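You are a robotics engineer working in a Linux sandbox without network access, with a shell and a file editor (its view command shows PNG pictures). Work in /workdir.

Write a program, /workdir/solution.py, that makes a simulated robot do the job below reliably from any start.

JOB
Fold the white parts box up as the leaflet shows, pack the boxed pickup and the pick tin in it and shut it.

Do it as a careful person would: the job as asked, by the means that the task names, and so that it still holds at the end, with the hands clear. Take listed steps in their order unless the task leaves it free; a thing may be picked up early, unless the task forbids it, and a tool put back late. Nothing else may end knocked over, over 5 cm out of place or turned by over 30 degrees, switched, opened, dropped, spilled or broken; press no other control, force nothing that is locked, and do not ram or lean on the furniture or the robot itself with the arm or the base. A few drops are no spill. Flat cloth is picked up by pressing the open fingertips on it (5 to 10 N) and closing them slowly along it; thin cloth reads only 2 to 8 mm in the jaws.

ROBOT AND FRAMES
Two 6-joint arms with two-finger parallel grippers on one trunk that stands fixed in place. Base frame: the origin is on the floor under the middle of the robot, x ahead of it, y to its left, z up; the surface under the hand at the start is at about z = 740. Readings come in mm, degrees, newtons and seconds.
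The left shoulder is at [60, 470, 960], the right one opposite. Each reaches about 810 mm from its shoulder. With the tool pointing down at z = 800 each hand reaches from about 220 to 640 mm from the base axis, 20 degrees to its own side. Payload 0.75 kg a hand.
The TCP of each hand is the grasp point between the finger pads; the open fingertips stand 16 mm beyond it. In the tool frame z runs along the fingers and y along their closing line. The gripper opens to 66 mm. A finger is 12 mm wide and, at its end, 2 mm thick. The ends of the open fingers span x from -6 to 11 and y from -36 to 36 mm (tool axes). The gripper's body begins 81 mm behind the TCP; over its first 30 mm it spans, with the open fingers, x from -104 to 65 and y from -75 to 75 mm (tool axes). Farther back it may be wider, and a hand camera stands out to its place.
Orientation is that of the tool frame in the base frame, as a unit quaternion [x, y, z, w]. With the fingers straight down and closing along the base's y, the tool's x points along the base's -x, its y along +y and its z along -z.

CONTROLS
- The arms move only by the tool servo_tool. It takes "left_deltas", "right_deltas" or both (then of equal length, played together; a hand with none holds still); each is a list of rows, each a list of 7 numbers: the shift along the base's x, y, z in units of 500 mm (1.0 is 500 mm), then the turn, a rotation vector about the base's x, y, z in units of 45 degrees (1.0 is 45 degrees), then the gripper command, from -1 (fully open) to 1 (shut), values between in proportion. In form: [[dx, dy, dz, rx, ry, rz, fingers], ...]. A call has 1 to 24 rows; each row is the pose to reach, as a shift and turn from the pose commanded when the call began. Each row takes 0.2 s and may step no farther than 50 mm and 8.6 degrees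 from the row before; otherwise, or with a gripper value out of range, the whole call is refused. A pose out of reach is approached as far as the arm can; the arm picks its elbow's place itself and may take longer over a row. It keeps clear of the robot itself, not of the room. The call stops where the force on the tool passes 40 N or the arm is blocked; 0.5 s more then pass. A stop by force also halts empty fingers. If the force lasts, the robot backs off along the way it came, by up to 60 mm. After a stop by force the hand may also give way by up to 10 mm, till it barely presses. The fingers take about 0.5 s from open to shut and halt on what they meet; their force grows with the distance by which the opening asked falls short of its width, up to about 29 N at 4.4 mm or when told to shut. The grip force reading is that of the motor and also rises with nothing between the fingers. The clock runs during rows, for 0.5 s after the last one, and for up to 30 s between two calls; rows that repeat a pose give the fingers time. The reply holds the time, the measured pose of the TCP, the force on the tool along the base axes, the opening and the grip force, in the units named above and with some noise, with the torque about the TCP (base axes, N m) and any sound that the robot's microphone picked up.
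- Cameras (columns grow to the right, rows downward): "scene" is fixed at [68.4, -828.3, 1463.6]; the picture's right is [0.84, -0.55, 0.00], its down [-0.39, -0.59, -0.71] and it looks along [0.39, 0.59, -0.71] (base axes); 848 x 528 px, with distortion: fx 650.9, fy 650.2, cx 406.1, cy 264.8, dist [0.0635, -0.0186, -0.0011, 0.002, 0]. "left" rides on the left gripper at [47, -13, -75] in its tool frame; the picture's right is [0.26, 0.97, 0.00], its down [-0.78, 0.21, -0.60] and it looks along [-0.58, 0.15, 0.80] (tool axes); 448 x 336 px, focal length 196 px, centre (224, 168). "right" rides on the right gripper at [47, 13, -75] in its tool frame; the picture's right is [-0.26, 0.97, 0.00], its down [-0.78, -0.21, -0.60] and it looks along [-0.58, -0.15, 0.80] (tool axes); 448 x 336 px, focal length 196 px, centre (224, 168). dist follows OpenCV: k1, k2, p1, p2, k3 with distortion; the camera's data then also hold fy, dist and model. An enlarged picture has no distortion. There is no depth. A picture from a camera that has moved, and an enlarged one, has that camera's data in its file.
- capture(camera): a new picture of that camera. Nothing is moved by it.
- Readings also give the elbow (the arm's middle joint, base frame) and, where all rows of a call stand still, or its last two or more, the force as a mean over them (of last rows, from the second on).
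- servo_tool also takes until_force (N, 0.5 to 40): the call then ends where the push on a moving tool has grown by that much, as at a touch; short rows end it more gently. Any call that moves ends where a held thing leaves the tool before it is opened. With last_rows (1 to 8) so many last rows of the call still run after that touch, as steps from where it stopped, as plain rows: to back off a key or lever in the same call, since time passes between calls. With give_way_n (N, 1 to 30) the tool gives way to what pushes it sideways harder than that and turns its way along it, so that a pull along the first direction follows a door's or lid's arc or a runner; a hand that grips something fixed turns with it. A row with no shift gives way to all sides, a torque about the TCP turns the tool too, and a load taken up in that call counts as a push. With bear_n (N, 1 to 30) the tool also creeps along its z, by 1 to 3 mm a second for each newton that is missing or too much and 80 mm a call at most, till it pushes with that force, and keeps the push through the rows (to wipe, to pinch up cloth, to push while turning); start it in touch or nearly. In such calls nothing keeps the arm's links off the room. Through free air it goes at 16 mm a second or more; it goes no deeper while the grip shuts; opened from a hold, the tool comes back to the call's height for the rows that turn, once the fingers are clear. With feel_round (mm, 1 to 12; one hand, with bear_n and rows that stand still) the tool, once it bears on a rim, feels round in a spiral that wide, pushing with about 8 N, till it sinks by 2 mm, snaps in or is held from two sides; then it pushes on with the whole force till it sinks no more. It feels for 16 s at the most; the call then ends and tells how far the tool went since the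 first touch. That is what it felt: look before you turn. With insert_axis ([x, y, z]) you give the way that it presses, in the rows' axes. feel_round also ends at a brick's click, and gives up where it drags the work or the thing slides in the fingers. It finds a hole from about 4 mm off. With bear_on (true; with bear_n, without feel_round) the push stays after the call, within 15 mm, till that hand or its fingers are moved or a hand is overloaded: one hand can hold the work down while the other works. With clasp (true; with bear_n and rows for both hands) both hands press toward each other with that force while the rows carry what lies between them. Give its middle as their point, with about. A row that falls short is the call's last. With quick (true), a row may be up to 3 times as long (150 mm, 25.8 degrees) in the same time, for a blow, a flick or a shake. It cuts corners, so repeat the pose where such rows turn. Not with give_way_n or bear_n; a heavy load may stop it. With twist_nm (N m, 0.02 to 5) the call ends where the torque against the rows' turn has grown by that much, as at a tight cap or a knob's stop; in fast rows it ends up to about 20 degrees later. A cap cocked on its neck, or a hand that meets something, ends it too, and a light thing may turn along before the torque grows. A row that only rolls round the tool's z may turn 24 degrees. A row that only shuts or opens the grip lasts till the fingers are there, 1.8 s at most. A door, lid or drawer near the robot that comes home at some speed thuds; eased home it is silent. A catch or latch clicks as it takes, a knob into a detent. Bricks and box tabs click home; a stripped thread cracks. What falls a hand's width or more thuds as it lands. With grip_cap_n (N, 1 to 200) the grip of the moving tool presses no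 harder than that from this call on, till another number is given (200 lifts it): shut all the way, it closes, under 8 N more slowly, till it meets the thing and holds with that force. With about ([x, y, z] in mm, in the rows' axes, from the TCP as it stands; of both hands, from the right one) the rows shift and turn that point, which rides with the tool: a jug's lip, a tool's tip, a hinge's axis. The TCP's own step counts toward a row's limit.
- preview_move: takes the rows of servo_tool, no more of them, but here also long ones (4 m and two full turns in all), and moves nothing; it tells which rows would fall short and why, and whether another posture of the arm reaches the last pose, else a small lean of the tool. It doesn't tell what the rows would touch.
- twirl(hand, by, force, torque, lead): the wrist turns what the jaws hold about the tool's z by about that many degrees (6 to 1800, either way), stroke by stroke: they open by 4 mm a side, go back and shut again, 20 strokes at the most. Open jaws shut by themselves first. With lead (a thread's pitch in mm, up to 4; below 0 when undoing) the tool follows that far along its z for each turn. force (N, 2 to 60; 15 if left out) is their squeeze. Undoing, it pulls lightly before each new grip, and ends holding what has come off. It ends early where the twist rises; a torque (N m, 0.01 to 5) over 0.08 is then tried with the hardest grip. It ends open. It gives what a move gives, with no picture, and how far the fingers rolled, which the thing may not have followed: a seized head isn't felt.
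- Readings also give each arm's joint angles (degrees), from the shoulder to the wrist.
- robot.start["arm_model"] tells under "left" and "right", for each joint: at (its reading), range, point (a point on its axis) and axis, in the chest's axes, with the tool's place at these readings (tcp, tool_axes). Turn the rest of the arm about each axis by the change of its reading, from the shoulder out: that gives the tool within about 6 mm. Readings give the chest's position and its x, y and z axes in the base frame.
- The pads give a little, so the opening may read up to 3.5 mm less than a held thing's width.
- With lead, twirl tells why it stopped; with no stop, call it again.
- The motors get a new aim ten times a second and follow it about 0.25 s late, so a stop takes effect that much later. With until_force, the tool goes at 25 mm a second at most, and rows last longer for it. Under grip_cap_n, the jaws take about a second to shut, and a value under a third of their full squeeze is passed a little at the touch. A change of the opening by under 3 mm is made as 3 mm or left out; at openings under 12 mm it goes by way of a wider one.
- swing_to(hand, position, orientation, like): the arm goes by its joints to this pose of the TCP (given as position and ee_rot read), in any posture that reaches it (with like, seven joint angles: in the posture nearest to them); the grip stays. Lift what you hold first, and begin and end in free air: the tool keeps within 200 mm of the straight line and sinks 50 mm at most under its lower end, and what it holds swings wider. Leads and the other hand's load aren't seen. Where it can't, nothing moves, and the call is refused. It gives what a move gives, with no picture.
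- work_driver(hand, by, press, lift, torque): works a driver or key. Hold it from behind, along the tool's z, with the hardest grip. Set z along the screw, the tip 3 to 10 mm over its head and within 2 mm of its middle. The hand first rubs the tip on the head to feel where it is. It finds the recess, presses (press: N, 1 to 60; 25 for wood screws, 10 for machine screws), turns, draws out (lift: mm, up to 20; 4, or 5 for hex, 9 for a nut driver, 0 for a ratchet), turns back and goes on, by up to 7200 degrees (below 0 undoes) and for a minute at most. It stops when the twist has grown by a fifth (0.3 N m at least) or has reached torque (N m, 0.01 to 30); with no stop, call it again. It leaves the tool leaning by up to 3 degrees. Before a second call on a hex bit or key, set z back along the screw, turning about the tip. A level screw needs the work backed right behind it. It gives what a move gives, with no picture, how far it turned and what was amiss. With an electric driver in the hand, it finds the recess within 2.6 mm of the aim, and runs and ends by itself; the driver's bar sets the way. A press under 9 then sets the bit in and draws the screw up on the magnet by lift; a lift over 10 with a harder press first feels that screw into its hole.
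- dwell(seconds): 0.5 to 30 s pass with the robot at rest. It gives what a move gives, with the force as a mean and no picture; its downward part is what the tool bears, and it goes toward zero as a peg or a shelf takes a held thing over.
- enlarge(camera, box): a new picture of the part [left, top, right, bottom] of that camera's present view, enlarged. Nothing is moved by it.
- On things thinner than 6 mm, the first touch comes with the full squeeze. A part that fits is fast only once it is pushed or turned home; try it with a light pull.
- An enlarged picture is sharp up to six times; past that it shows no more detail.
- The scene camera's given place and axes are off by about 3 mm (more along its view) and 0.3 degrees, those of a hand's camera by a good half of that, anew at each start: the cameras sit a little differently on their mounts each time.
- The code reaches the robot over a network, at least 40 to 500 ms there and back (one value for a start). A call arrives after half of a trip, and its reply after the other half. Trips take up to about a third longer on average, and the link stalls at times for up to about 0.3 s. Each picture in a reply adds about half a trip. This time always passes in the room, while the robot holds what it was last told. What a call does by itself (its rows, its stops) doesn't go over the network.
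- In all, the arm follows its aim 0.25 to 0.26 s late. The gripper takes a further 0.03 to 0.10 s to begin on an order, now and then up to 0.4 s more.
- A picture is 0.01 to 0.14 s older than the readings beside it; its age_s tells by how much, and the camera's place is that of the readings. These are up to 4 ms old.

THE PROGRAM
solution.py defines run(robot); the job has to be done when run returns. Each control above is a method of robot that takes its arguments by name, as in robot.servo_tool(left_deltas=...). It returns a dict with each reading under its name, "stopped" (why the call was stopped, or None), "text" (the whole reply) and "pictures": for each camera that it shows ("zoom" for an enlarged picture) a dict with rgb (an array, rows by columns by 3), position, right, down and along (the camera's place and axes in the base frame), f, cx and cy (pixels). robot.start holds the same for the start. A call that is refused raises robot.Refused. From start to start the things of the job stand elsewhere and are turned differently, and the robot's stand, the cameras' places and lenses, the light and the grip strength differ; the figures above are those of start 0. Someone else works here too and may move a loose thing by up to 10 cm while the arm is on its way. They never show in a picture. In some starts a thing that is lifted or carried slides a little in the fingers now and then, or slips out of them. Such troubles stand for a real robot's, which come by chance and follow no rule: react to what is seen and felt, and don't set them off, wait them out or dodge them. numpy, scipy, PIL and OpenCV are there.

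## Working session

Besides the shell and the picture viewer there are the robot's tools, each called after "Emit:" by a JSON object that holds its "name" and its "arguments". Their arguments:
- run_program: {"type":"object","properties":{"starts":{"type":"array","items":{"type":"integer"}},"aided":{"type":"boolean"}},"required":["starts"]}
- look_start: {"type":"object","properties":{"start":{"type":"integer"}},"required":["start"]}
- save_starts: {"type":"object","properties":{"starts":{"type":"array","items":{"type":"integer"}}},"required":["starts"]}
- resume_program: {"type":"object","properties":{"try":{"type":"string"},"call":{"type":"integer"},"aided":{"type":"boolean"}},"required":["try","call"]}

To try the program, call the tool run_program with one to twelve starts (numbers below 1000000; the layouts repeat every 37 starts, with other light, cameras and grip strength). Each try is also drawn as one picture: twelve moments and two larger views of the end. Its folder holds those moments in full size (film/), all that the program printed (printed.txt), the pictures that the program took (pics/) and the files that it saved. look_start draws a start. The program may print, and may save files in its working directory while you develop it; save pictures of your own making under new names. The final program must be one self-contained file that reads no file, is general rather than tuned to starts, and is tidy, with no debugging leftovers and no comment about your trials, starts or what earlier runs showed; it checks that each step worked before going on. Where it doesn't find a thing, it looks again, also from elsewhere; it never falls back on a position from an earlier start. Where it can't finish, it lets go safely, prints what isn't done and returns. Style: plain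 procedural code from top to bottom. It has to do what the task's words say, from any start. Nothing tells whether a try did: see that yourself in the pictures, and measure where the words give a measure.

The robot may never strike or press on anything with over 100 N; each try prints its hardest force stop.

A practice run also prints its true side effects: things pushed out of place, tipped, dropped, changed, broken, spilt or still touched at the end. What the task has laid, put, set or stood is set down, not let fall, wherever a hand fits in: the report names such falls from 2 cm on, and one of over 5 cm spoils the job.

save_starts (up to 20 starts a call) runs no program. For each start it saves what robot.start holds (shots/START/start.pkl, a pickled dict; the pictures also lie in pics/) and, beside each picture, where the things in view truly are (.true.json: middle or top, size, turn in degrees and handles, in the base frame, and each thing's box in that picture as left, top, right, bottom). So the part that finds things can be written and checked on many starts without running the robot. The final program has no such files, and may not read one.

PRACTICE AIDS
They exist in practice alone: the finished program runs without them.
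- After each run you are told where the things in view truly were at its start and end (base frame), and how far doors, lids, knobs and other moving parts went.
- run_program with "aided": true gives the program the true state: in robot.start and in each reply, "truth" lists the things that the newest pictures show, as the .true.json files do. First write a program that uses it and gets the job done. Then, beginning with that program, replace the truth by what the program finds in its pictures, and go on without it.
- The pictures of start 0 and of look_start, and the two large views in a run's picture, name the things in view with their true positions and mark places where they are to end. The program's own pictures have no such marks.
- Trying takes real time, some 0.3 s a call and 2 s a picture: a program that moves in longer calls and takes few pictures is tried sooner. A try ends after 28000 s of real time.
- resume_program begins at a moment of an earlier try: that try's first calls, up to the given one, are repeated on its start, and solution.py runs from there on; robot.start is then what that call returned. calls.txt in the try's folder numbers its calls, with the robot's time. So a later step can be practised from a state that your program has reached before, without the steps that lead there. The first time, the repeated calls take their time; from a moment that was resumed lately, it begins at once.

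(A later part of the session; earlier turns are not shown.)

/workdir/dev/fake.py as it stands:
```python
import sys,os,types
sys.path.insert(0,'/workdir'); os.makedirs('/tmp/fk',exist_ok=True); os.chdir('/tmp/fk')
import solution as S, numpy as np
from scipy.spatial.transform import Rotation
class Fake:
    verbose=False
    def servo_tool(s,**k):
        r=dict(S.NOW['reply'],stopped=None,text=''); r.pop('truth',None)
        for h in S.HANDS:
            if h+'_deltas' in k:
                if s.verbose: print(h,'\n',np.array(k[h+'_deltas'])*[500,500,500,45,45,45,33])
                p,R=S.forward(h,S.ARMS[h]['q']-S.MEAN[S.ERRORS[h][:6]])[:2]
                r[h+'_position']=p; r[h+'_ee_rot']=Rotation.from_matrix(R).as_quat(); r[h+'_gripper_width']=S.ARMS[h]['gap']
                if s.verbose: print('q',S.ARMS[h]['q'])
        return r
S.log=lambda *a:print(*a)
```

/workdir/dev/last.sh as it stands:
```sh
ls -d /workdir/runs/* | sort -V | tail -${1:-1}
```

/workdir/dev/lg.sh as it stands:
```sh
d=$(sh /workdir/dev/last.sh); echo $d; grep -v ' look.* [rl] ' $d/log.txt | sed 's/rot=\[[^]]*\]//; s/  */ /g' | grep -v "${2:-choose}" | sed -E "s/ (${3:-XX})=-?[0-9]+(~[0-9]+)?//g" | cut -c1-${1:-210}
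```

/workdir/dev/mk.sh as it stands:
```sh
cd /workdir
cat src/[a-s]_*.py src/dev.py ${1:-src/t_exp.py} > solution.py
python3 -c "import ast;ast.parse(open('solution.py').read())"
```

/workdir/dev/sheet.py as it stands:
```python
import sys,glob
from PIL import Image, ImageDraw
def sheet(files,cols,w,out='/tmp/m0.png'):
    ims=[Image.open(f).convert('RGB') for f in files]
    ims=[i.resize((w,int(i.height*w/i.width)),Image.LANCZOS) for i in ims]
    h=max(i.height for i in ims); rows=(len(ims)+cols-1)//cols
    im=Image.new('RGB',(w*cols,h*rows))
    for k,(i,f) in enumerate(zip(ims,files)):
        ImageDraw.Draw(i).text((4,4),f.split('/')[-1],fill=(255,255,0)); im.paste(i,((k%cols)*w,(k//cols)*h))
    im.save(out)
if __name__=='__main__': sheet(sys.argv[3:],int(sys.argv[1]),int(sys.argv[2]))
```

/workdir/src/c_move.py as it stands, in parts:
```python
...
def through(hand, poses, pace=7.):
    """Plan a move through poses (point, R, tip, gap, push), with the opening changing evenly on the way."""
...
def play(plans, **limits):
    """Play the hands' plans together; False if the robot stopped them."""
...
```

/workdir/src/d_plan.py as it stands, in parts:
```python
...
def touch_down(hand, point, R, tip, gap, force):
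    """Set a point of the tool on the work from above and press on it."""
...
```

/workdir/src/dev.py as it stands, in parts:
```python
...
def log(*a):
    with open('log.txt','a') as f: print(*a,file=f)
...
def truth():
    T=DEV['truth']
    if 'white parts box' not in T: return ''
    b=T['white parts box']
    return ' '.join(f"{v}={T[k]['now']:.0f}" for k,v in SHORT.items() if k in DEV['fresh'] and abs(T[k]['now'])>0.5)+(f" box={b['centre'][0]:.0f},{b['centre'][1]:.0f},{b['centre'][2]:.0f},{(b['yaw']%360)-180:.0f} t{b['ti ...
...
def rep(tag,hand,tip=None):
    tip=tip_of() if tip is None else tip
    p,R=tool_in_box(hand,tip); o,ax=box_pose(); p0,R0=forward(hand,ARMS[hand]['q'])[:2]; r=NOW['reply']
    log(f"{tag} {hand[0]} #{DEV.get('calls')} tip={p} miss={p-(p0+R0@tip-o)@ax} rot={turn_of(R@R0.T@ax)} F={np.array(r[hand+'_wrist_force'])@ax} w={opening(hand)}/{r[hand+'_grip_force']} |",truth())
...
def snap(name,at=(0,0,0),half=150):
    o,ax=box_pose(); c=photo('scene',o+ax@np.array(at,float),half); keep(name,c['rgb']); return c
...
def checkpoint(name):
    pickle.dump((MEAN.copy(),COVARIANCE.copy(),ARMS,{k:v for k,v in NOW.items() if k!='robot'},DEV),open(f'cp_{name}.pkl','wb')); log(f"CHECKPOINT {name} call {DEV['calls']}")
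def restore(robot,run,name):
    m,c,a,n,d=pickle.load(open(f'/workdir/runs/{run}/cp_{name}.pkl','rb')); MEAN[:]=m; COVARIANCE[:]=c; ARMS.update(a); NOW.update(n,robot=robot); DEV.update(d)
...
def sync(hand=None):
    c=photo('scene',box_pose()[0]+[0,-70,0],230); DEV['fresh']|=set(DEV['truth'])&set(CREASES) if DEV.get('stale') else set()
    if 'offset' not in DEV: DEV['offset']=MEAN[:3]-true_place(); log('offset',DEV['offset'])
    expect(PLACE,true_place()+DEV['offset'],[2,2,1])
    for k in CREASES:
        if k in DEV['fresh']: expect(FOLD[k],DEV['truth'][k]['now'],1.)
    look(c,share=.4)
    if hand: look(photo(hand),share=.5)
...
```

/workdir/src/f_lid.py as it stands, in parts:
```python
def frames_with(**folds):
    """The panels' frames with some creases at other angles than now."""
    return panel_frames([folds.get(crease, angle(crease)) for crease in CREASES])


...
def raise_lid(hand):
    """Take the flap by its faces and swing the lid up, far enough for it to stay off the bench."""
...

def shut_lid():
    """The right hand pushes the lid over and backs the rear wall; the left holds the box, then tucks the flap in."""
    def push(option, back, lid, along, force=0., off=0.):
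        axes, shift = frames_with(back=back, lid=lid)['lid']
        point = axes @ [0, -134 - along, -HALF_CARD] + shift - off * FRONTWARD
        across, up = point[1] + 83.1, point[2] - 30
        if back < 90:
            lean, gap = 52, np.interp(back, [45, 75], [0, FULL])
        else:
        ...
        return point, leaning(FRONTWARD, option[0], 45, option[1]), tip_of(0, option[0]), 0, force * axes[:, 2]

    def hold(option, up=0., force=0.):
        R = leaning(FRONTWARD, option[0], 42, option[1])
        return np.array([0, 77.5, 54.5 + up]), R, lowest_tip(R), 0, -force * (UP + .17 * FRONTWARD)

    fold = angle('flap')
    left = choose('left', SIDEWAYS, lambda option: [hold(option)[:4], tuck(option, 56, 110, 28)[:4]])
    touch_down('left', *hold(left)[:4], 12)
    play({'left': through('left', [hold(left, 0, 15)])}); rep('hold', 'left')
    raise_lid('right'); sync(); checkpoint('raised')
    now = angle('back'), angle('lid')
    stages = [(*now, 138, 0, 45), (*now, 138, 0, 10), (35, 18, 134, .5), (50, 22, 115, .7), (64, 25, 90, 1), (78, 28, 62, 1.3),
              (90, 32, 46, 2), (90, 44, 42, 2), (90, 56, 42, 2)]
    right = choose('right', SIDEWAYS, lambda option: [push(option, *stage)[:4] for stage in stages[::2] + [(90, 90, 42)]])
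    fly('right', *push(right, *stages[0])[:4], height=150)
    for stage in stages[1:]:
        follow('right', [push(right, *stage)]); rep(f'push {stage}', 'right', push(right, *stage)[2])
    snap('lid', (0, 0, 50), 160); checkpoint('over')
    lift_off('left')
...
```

Emit:
{"name": "resume_program", "arguments": {"try": "runs/032_start12", "call": 408, "aided": true}}

```text
start 12: the program crashed; ended at 1001 s after 25 calls; force stops 0; side effects: po box roll is still touched; picture: runs/033_start12/film.png
truly, at the start (base frame, mm): white parts box middle [425.0, -79.0, 741.0], turned -175.0 degrees; boxed pickup middle [501.0, 188.0, 750.0], turned -14.0 degrees; white parts box inside top [425.0, -81.0, 743.0], turned -175.0 degrees; pick tin middle [392.0, 169.0, 749.0], turned -171.0 degrees; white parts box right side middle [313.0, -88.0, 741.0], turned to -0.0 degrees (shut 90.0, open 0.0); white parts box right back ear middle [321.0, -194.0, 741.0], turned to 0.0 degrees (shut 90.0, open 0.0); white parts box back wall middle [433.0, -186.0, 741.0], turned to -0.0 degrees (shut 90.0, open 0.0); white parts box right front ear middle [304.0, 20.0, 741.0], turned to -0.0 degrees (shut 90.0, open 0.0); white parts box front wall middle [416.0, 28.0, 741.0], turned to -0.0 degrees (shut 90.0, open 0.0); white parts box right lid wing middle [340.0, -299.0, 741.0], turned to 0.0 degrees (shut 90.0, open 0.0); white parts box inner wall middle [412.0, 85.0, 741.0], turned to -0.0 degrees (shut 90.0, open 0.0); white parts box wall top middle [414.0, 57.0, 741.0], turned to -0.0 degrees (shut 90.0, open 0.0); white parts box lid middle [441.0, -287.0, 741.0], turned to 0.0 degrees (shut 90.0, open 0.0); white parts box left side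 middle [536.0, -70.0, 741.0], turned to 0.0 degrees (shut 90.0, open 0.0); white parts box left back ear middle [545.0, -176.0, 741.0], turned to 0.0 degrees (shut 90.0, open 0.0); green power lead middle [390.0, 421.0, 743.0]
truly, at the end (base frame, mm): white parts box middle [399.0, 11.0, 741.0], turned -177.0 degrees; boxed pickup middle [501.0, 188.0, 750.0], turned -14.0 degrees; white parts box inside top [399.0, 9.0, 743.0], turned -177.0 degrees; pick tin middle [392.0, 169.0, 749.0], turned -171.0 degrees; white parts box wall top middle [396.0, 89.0, 792.0], turned to 89.7 degrees (shut 90.0, open 0.0); white parts box front wall middle [396.0, 92.0, 767.0], turned to 90.4 degrees (shut 90.0, open 0.0); white parts box inner wall middle [396.0, 85.0, 767.0], turned to 89.5 degrees (shut 90.0, open 0.0); white parts box lid flap middle [411.0, -252.0, 858.0], turned to 56.7 degrees (shut 90.0, open 0.0); white parts box left side middle [486.0, 15.0, 767.0], turned to 90.0 degrees (shut 90.0, open 0.0); white parts box right side middle [313.0, 7.0, 767.0], turned to 89.9 degrees (shut 90.0, open 0.0); white parts box lid middle [408.0, -183.0, 800.0], turned to 3.6 degrees (shut 90.0, open 0.0); white parts box right lid wing middle [328.0, -181.0, 819.0], turned to 95.9 degrees (shut 90.0, open 0.0); white parts box left lid wing middle [488.0, -173.0, 819.0], turned to 96.3 degrees (shut 90.0, open 0.0); white parts box right back ear middle [345.0, -66.0, 767.0], turned to 97.2 degrees (shut 90.0, open 0.0); white parts box left back ear middle [461.0, -63.0, 767.0], turned to 93.5 degrees (shut 90.0, open 0.0); white parts box back wall middle [404.0, -94.0, 752.0], turned to 25.3 degrees (shut 90.0, open 0.0)
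truly, parts that move: white parts box right side turns from 90 (shut) to 0 (open) degrees: -0 at the start, -0 to 90.1 on the way, 89.9 at the end; white parts box right back ear turns from 90 (shut) to 0 (open) degrees: 0 at the start, 0 to 97.5 on the way, 97.2 at the end; white parts box back wall turns from 90 (shut) to 0 (open) degrees: -0 at the start, -0.2 to 68.6 on the way, 25.3 at the end; white parts box right front ear turns from 90 (shut) to 0 (open) degrees: -0 at the start, -0 to -0 on the way, -0 at the end; white parts box front wall turns from 90 (shut) to 0 (open) degrees: -0 at the start, -0 to 90.5 on the way, 90.4 at the end; white parts box right lid wing turns from 90 (shut) to 0 (open) degrees: 0 at the start, 0 to 172 on the way, 95.9 at the end; white parts box inner wall turns from 90 (shut) to 0 (open) degrees: -0 at the start, -0 to 89.6 on the way, 89.5 at the end; white parts box wall top turns from 90 (shut) to 0 (open) degrees: -0 at the start, -0 to 89.7 on the way, 89.7 at the end
Traceback (most recent call last):
  File "solution.py", line 1033, in run
    shut_lid(); snap('end',(0,0,50),160); log(truth())
    ~~~~~~~~^^
  File "solution.py", line 940, in shut_lid
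    right = choose('right', SIDEWAYS, lambda option: [push(option, *stage)[:4] for stage in stages[::2] + [(90, 90, 42)]])
  File "solution.py", line 606, in choose
    raise Failed(f'the {hand} hand has no room for its work')
<run_path>.Failed: the right hand has no room for its work
```

```bash
cd /workdir; sh dev/lg.sh 220 'choose\|^press \|rolled' 'Sf|Sn|Eff|Efn|Ebf|Ebn|F|T|I';  d=$(sh dev/last.sh); python3 dev/sheet.py 3 600 $(ls $d/s0*scene.png | tail -1) $d/s0*lid.png $d/s0*end.png
```

```text
/workdir/runs/033_start12
done inset 44 r #414 tip=[ 40.5 -220.8 3.9] miss=[0.3 1.2 0.2] F=[ 4. -0.1 17.2] w=7.8/0.1 | Wf=172 Wn=96 P=60 box=402,10,742,3 t0
 look78 s 141/232 Wf=96 Wn=96 P=60 box=402.1,8.3,2.3 || Wf=96 Wn=96 P=60 box=399,11,741,2 t0
 look79 s 176/272 Wf=95 Wn=96 P=60 box=402.1,8.4,2.3 || Wf=96 Wn=96 P=60 box=399,11,741,2 t0
CHECKPOINT wings call 418
hold l #423 tip=[-0.7 77.2 54.8] miss=[-0.7 1.2 -1.1] F=[ 0.5 0.7 20.2] w=0.0/23.2 | P=60 box=399,11,742,2 t0
grip r #427 tip=[ 2.9 -294.1 15.6] miss=[2.9 1. 0.2] F=[-1. -2.5 1.7] w=2.0/29.8 | Wf=96 Wn=96 P=60 box=399,11,741,2 t0
swing r #428 tip=[ 6.1 -263.2 115.3] miss=[6.1 4. 8.6] F=[ 0.3 -1.5 -3.1] w=2.4/14.8 | B=18 L=14 Wf=96 Wn=96 P=51 box=399,12,742,3 t0
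swing r #429 tip=[ 5.6 -194.4 187.1] miss=[ 5.6 4.5 10. ] F=[-2.5 -4.8 -1. ] w=2.4/14.5 | B=43 L=16 Wf=96 Wn=96 P=47 box=399,11,742,2 t1
swing r #430 tip=[ 5.3 -106.1 217.4] miss=[ 5.3 3.2 10.2] F=[-0.9 -5.7 -0.2] w=2.7/15.3 | B=69 L=16 Wf=96 Wn=96 P=47 box=399,11,742,2 t0
back r #431 tip=[ 6.1 -251.5 135.1] miss=[ 6.1 4.5 11.2] F=[ 0.5 -0.2 0.6] w=2.0/15.0 | B=30 L=6 Wf=96 Wn=96 P=52 box=399,11,741,3 t0
free r #432 tip=[ 4.7 -251.9 194.9] miss=[ 4.7 4.4 11.1] F=[ 0.8 -0.6 -1.4] w=39.4/0.0 | B=25 L=4 Wf=96 Wn=96 P=57 box=399,11,741,3 t0
 look80 s 149/244 B=25 L=4 Wf=96 Wn=96 P=56 box=402.4,8.1,2.6 || B=25 L=4 Wf=96 Wn=96 P=57 box=399,11,741,3 t0
CHECKPOINT raised call 433Traceback (most recent call last):
  File "/workdir/dev/sheet.py", line 11, in <module>
    if __name__=='__main__': sheet(sys.argv[3:],int(sys.argv[1]),int(sys.argv[2]))
                             ~~~~~^^^^^^^^^^^^^^^^^^^^^^^^^^^^^^^^^^^^^^^^^^^^^^^^
  File "/workdir/dev/sheet.py", line 4, in sheet
    ims=[Image.open(f).convert('RGB') for f in files]
         ~~~~~~~~~~^^^
    fp = builtins.open(filename, "rb")
FileNotFoundError: [Errno 2] No such file or directory: '/workdir/runs/033_start12/s0*lid.png'
```

View /tmp/m0.png

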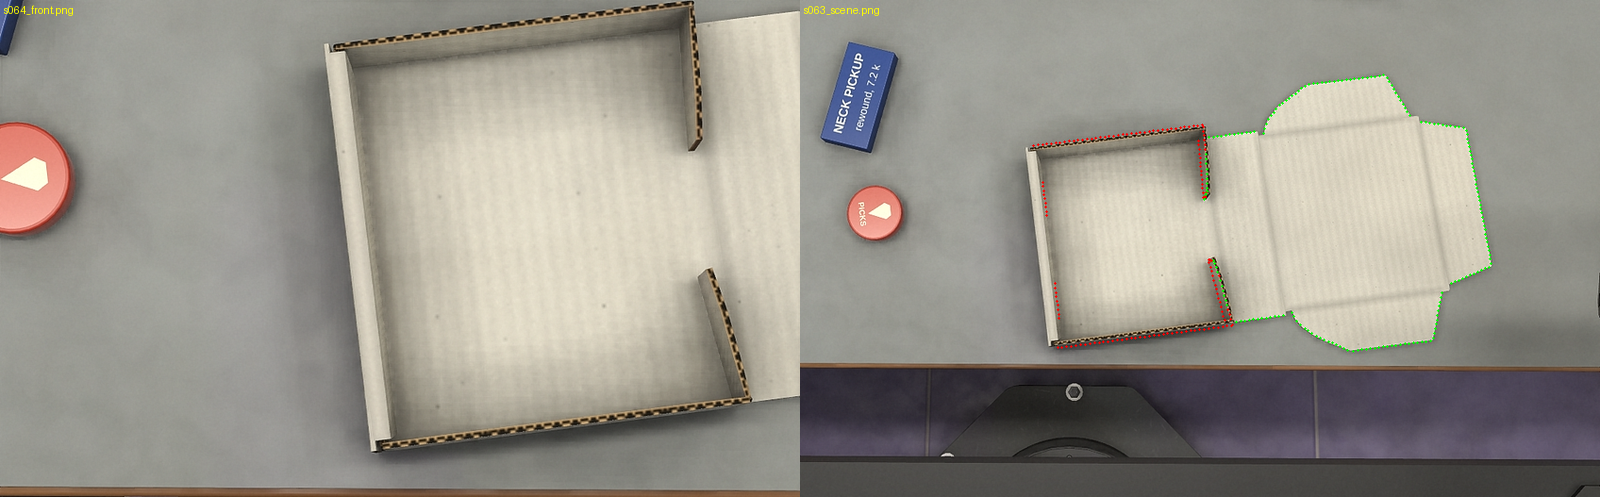

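```bash
cd /workdir; python3 - <<'E'
s=open('/workdir/src/f_lid.py').read()
s=s.replace("def shut_lid():","def shut_lid(skip=False):")
s=s.replace("""    touch_down('left', *hold(left)[:4], 12)
    play({'left': through('left', [hold(left, 0, 15)])}); rep('hold', 'left')
    raise_lid('right'); sync(); checkpoint('raised')
""","""    if not skip:
      touch_down('left', *hold(left)[:4], 12)
      play({'left': through('left', [hold(left, 0, 15)])}); rep('hold', 'left')
      raise_lid('right'); sync(); checkpoint('raised')
""").replace("stages[::2] + [(90, 90, 42)]])","stages[::2] + [(90, 90, 42)]], frames_with(back=90, lid=90))")
open('/workdir/src/f_lid.py','w').write(s)
E
cat > src/t_exp.py <<'E'
def run(robot):
    restore(robot,'033_start12','raised')
    shut_lid(True); snap('end',(0,0,50),160); log(truth())
    robot.dwell(seconds=20); snap('end',(0,0,50),160); log(truth())
E
sed -i 's/^class Fake:/class Fake:\n    def dwell(s,**k): return S.NOW["reply"]/' dev/fake.py
sh dev/mk.sh; TOP=1 python3 dev/why.py 2>&1 | cut -c1-250| head -30; rm /tmp/m0.png
```

```text
    left #10 score 24 (-1, 0) ['q4l=24 q3=39', 'q4l=27 q3=45']
  choose left margin 24 cost 0.0 #10
    right #3 score 24 (1, 0) ['q3=45 q4l=51', 'q3=42 q4l=46', 'q3=37 q4l=38', 'q3=24 q4l=36', 'q3=24 q4l=34', 'q4l=28 card=56']
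  choose right margin 24 cost 0.0 #3
Sf=90 Sn=90 Eff=90 Efn=90 Ebf=94 Ebn=97 F=90 T=90 I=90 B=25 L=4 Wf=96 Wn=96 P=57 box=399,11,741,3 t0
Sf=90 Sn=90 Eff=90 Efn=90 Ebf=94 Ebn=97 F=90 T=90 I=90 B=25 L=4 Wf=96 Wn=96 P=57 box=399,11,741,3 t0
```

Emit:
{"name": "resume_program", "arguments": {"try": "runs/033_start12", "call": 433, "aided": true}}

```text
start 12: the program ran to its end; ended at 1083 s after 36 calls; force stops 0; side effects: none; picture: runs/034_start12/film.png
truly, at the start (base frame, mm): white parts box middle [425.0, -79.0, 741.0], turned -175.0 degrees; boxed pickup middle [501.0, 188.0, 750.0], turned -14.0 degrees; white parts box inside top [425.0, -81.0, 743.0], turned -175.0 degrees; pick tin middle [392.0, 169.0, 749.0], turned -171.0 degrees; white parts box right side middle [313.0, -88.0, 741.0], turned to -0.0 degrees (shut 90.0, open 0.0); white parts box right back ear middle [321.0, -194.0, 741.0], turned to 0.0 degrees (shut 90.0, open 0.0); white parts box back wall middle [433.0, -186.0, 741.0], turned to -0.0 degrees (shut 90.0, open 0.0); white parts box right front ear middle [304.0, 20.0, 741.0], turned to -0.0 degrees (shut 90.0, open 0.0); white parts box front wall middle [416.0, 28.0, 741.0], turned to -0.0 degrees (shut 90.0, open 0.0); white parts box right lid wing middle [340.0, -299.0, 741.0], turned to 0.0 degrees (shut 90.0, open 0.0); white parts box inner wall middle [412.0, 85.0, 741.0], turned to -0.0 degrees (shut 90.0, open 0.0); white parts box wall top middle [414.0, 57.0, 741.0], turned to -0.0 degrees (shut 90.0, open 0.0); white parts box lid middle [441.0, -287.0, 741.0], turned to 0.0 degrees (shut 90.0, open 0.0); white parts box left side middle [536.0, -70.0, 741.0], turned to 0.0 degrees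 (shut 90.0, open 0.0); white parts box left back ear middle [545.0, -176.0, 741.0], turned to 0.0 degrees (shut 90.0, open 0.0); green power lead middle [390.0, 421.0, 743.0]
truly, at the end (base frame, mm): white parts box middle [394.0, 48.0, 741.0], turned -180.0 degrees; boxed pickup middle [501.0, 188.0, 750.0], turned -14.0 degrees; white parts box inside top [394.0, 46.0, 743.0], turned -180.0 degrees; pick tin middle [392.0, 169.0, 749.0], turned -171.0 degrees; green power lead middle [390.0, 421.0, 743.0]; bush nut middle [341.0, -555.0, 753.0], turned -90.0 degrees; bush nut middle [341.0, -597.0, 753.0], turned -90.0 degrees; green power plug middle [483.0, 388.0, 745.0], turned -90.0 degrees; bush nut middle [341.0, -639.0, 753.0], turned -90.0 degrees; green power plug middle [483.0, 452.0, 745.0], turned -90.0 degrees; red jack plug middle [473.0, 527.0, 747.0], turned -90.0 degrees; peg board middle [324.0, -660.0, 749.0], turned -90.0 degrees; white parts box wall top middle [393.0, 126.0, 793.0], turned to 89.8 degrees (shut 90.0, open 0.0); white parts box right front ear middle [336.0, 126.0, 767.0], turned to 89.6 degrees (shut 90.0, open 0.0); white parts box front wall middle [393.0, 130.0, 767.0], turned to 89.4 degrees (shut 90.0, open 0.0); white parts box inner wall middle [393.0, 123.0, 767.0], turned to 89.4 degrees (shut 90.0, open 0.0)
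truly, parts that move: white parts box right side turns from 90 (shut) to 0 (open) degrees: -0 at the start, -0 to 90 on the way, 89.9 at the end; white parts box right back ear turns from 90 (shut) to 0 (open) degrees: 0 at the start, 0 to 97.3 on the way, 89.5 at the end; white parts box back wall turns from 90 (shut) to 0 (open) degrees: -0 at the start, -0.2 to 90.7 on the way, 87.3 at the end; white parts box right front ear turns from 90 (shut) to 0 (open) degrees: -0 at the start, -0 to 90.1 on the way, 89.6 at the end; white parts box front wall turns from 90 (shut) to 0 (open) degrees: -0 at the start, -0 to 90.5 on the way, 89.4 at the end; white parts box right lid wing turns from 90 (shut) to 0 (open) degrees: 0 at the start, 0 to 96 on the way, 95.8 at the end; white parts box inner wall turns from 90 (shut) to 0 (open) degrees: -0 at the start, -0 to 89.6 on the way, 89.4 at the end; white parts box wall top turns from 90 (shut) to 0 (open) degrees: -0 at the start, -0 to 89.8 on the way, 89.8 at the end
```

```bash
cd /workdir; sh dev/lg.sh 220 'choose\|^press \|rolled' 'Sf|Sn|Eff|Efn|F|T|I';  d=$(sh dev/last.sh); python3 dev/sheet.py 3 600 $d/s0*lid.png $d/s0*end.png
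```

```text
/workdir/runs/034_start12
push (np.float64(25.482463431302648), np.float64(3.6852821897182966), 138, 0, 10) r #436 tip=[ -0.8 -260.9 88.6] miss=[-0.8 -0.8 -1.4] F=[-3.5 -1.9 1. ] w=0.0/0.1 | Ebf=94 Ebn=97 B=25 L=4 Wf=96 Wn=96 P=57 box=399,11,741,
push (35, 18, 134, 0.5) r #437 tip=[ -0.1 -205.2 140.3] miss=[-0.1 1.2 2.6] F=[ 0.6 -0.2 -2. ] w=0.0/0.1 | Ebf=94 Ebn=97 B=45 L=7 Wf=96 Wn=96 P=57 box=399,11,742,3 t0
push (50, 22, 115, 0.7) r #438 tip=[ -1. -151. 153.2] miss=[-1. 1.3 2.6] F=[-2.8 -2.3 2.2] w=11.2/0.1 | Ebf=94 Ebn=97 B=60 L=10 Wf=96 Wn=96 P=57 box=399,11,741,3 t0
push (64, 25, 90, 1) r #439 tip=[ -1.8 -105.8 142.3] miss=[-1.8 1.9 3.7] F=[-3.8 -2.4 1. ] w=42.2/0.0 | Ebf=93 Ebn=97 B=75 L=12 Wf=96 Wn=96 P=57 box=399,11,742,3 t0
push (78, 28, 62, 1.3) r #440 tip=[ -1.4 -74. 115.7] miss=[-1.4 2.8 2.9] F=[-2.8 -2.8 0.9] w=65.6/0.1 | Ebf=93 Ebn=97 B=90 L=11 Wf=96 Wn=96 P=57 box=399,11,742,3 t0
push (90, 32, 46, 2) r #441 tip=[ 1.8 -58.5 97.1] miss=[ 1.8 -0. 3.4] F=[-1.7 -4. 4.7] w=66.0/0.3 | Ebf=96 Ebn=97 B=91 L=30 Wf=96 Wn=96 P=57 box=399,11,741,3 t0
push (90, 44, 42, 2) r #442 tip=[ 1.7 -51.5 90.5] miss=[1.7 2. 5.4] F=[-1.2 -2.6 4.2] w=63.2/1.3 | Ebf=96 Ebn=97 B=91 L=41 Wf=96 Wn=96 P=57 box=399,11,741,3 t0
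push (90, 56, 42, 2) r #443 tip=[ 2. -48.4 81.5] miss=[ 2. -0.8 2.8] F=[-3.9 -5.1 5.3] w=61.2/2.3 | Ebf=96 Ebn=97 B=91 L=52 Wf=96 Wn=96 P=57 box=399,11,741,3 t0
CHECKPOINT over call 444
ready l #447 tip=[ -0.6 77.3 140.3] miss=[-0.6 1. -1. ] F=[-3. 2.9 0.8] w=0.0/23.6 | Ebf=97 Ebn=97 B=91 L=51 Wf=96 Wn=96 P=57 box=397,15,741,3 t0
tuck 75 l #448 tip=[ -0.2 68.7 121.5] miss=[-0.2 1.3 -0.8] F=[-2.8 3.8 1.4] w=0.0/23.5 | Ebf=95 Ebn=97 B=91 L=52 Wf=96 Wn=96 P=84 box=397,15,741,3 t0
tuck 93 l #449 tip=[ -0.3 62.3 115.6] miss=[-0.3 1.5 -0.5] F=[-2.3 3.9 3.1] w=0.0/23.2 | Ebf=95 Ebn=97 B=91 L=52 Wf=96 Wn=96 P=99 box=397,15,741,3 t0
tuck 112 l #450 tip=[ 1.4 54.2 112.5] miss=[1.4 1.7 0.1] F=[-1.9 5.1 1.6] w=0.0/23.7 | Ebf=95 Ebn=97 B=91 L=52 Wf=96 Wn=96 P=113 box=397,15,741,3 t0
down 64 l #451 tip=[-1.1 58.4 95.2] miss=[-1.1 -1.9 0.9] F=[0.7 1.3 1.1] w=0.0/23.7 | Ebf=95 Ebn=97 B=88 L=60 Wf=96 Wn=96 P=112 box=397,15,741,3 t0
down 71 l #452 tip=[-1.5 62.5 81. ] miss=[-1.5 -1.6 1.3] F=[-0.2 1.5 1.8] w=0.0/23.0 | Ebf=95 Ebn=97 B=88 L=66 Wf=96 Wn=96 P=113 box=397,15,741,3 t0
down 78 l #453 tip=[-1.3 64.3 67.3] miss=[-1.3 -2.6 0.6] F=[1.7 2.3 2.1] w=0.0/23.0 | Ebf=95 Ebn=97 B=90 L=70 Wf=96 Wn=96 P=115 box=398,15,741,3 t0
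away l #455 tip=[ 0.8 111. 60.7] miss=[ 0.8 -0.5 0.3] F=[ 3.9 -2.4 -2.8] w=0.0/23.5 | Ebf=95 Ebn=97 B=91 L=68 Wf=96 Wn=96 P=66 box=398,15,741,3 t0
shut r #457 tip=[ -0.6 -60.5 46. ] miss=[-0.6 0.8 3.6] F=[-1.9 -1.4 8.4] w=50.7/2.1 | Ebf=95 Ebn=97 B=89 L=85 Wf=96 Wn=96 P=47 box=396,14,741,2 t0
pressed l #461 tip=[-0.5 56.7 54.3] miss=[-0.5 0.6 -1.9] F=[ 3.9 -5.2 9.7] w=0.0/23.4 | Ebf=91 Ebn=91 B=88 L=92 Wf=96 Wn=96 P=-32 box=395,15,741,2 t0
right off r #464 tip=[ -0.4 -86.5 59.5] miss=[-0.4 2.9 2.4] F=[0.8 0.1 1.4] w=46.6/0.0 | Ebf=90 Ebn=90 B=88 L=93 Wf=96 Wn=96 P=-42 box=395,17,741,3 t0
left off l #465 tip=[-0.4 57.7 64.4] miss=[ 0.8 -1. -0.4] F=[-0.1 0.2 -2.3] w=0.0/23.5 | Ebf=90 Ebn=90 B=87 L=89 Wf=96 Wn=96 P=-6 box=395,17,741,3 t0
Efn=90 box=394,48,741,0 t0
Efn=90 box=394,48,741,0 t0
```

View /tmp/m0.png

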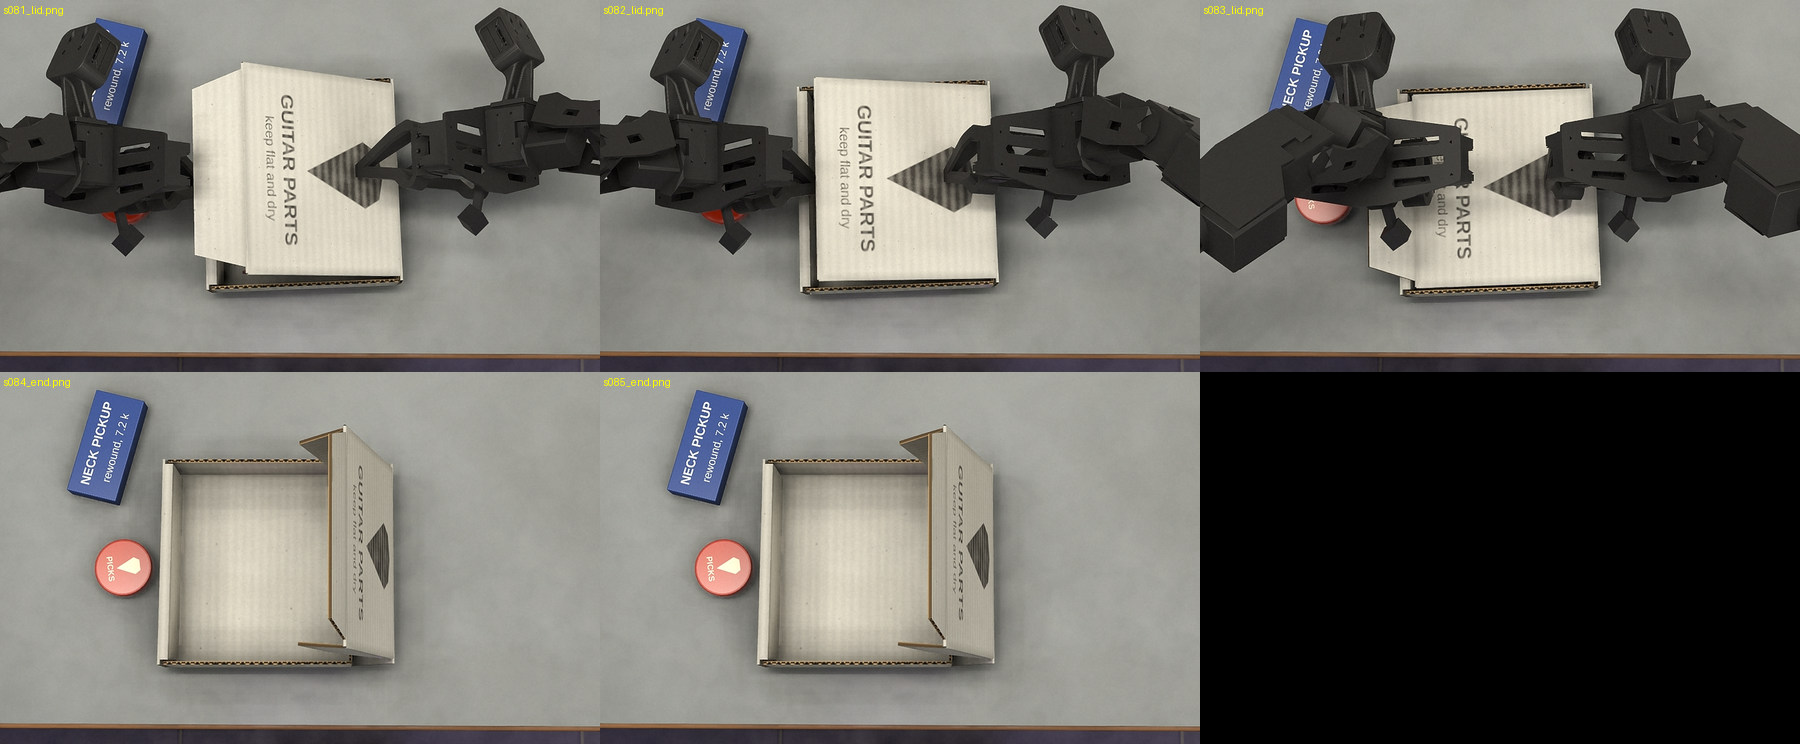

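```bash
cd /workdir; ls; ls src dev; wc -l src/*
```

```text
dev
pics
runs
shots
solution.py
src
start0
dev:
dry.py
fake.py
kin.py
last.sh
lg.sh
map.py
mk.sh
sheet.py
true_pose.npy
util.py
vis.py
why.py
xlib.py

src:
a_base.py
b_see.py
c_move.py
d_plan.py
dev.py
e_fold.py
f_lid.py
t_exp.py
  148 src/a_base.py
  237 src/b_see.py
  163 src/c_move.py
  147 src/d_plan.py
   71 src/dev.py
  171 src/e_fold.py
   93 src/f_lid.py
    4 src/t_exp.py
 1034 total
```

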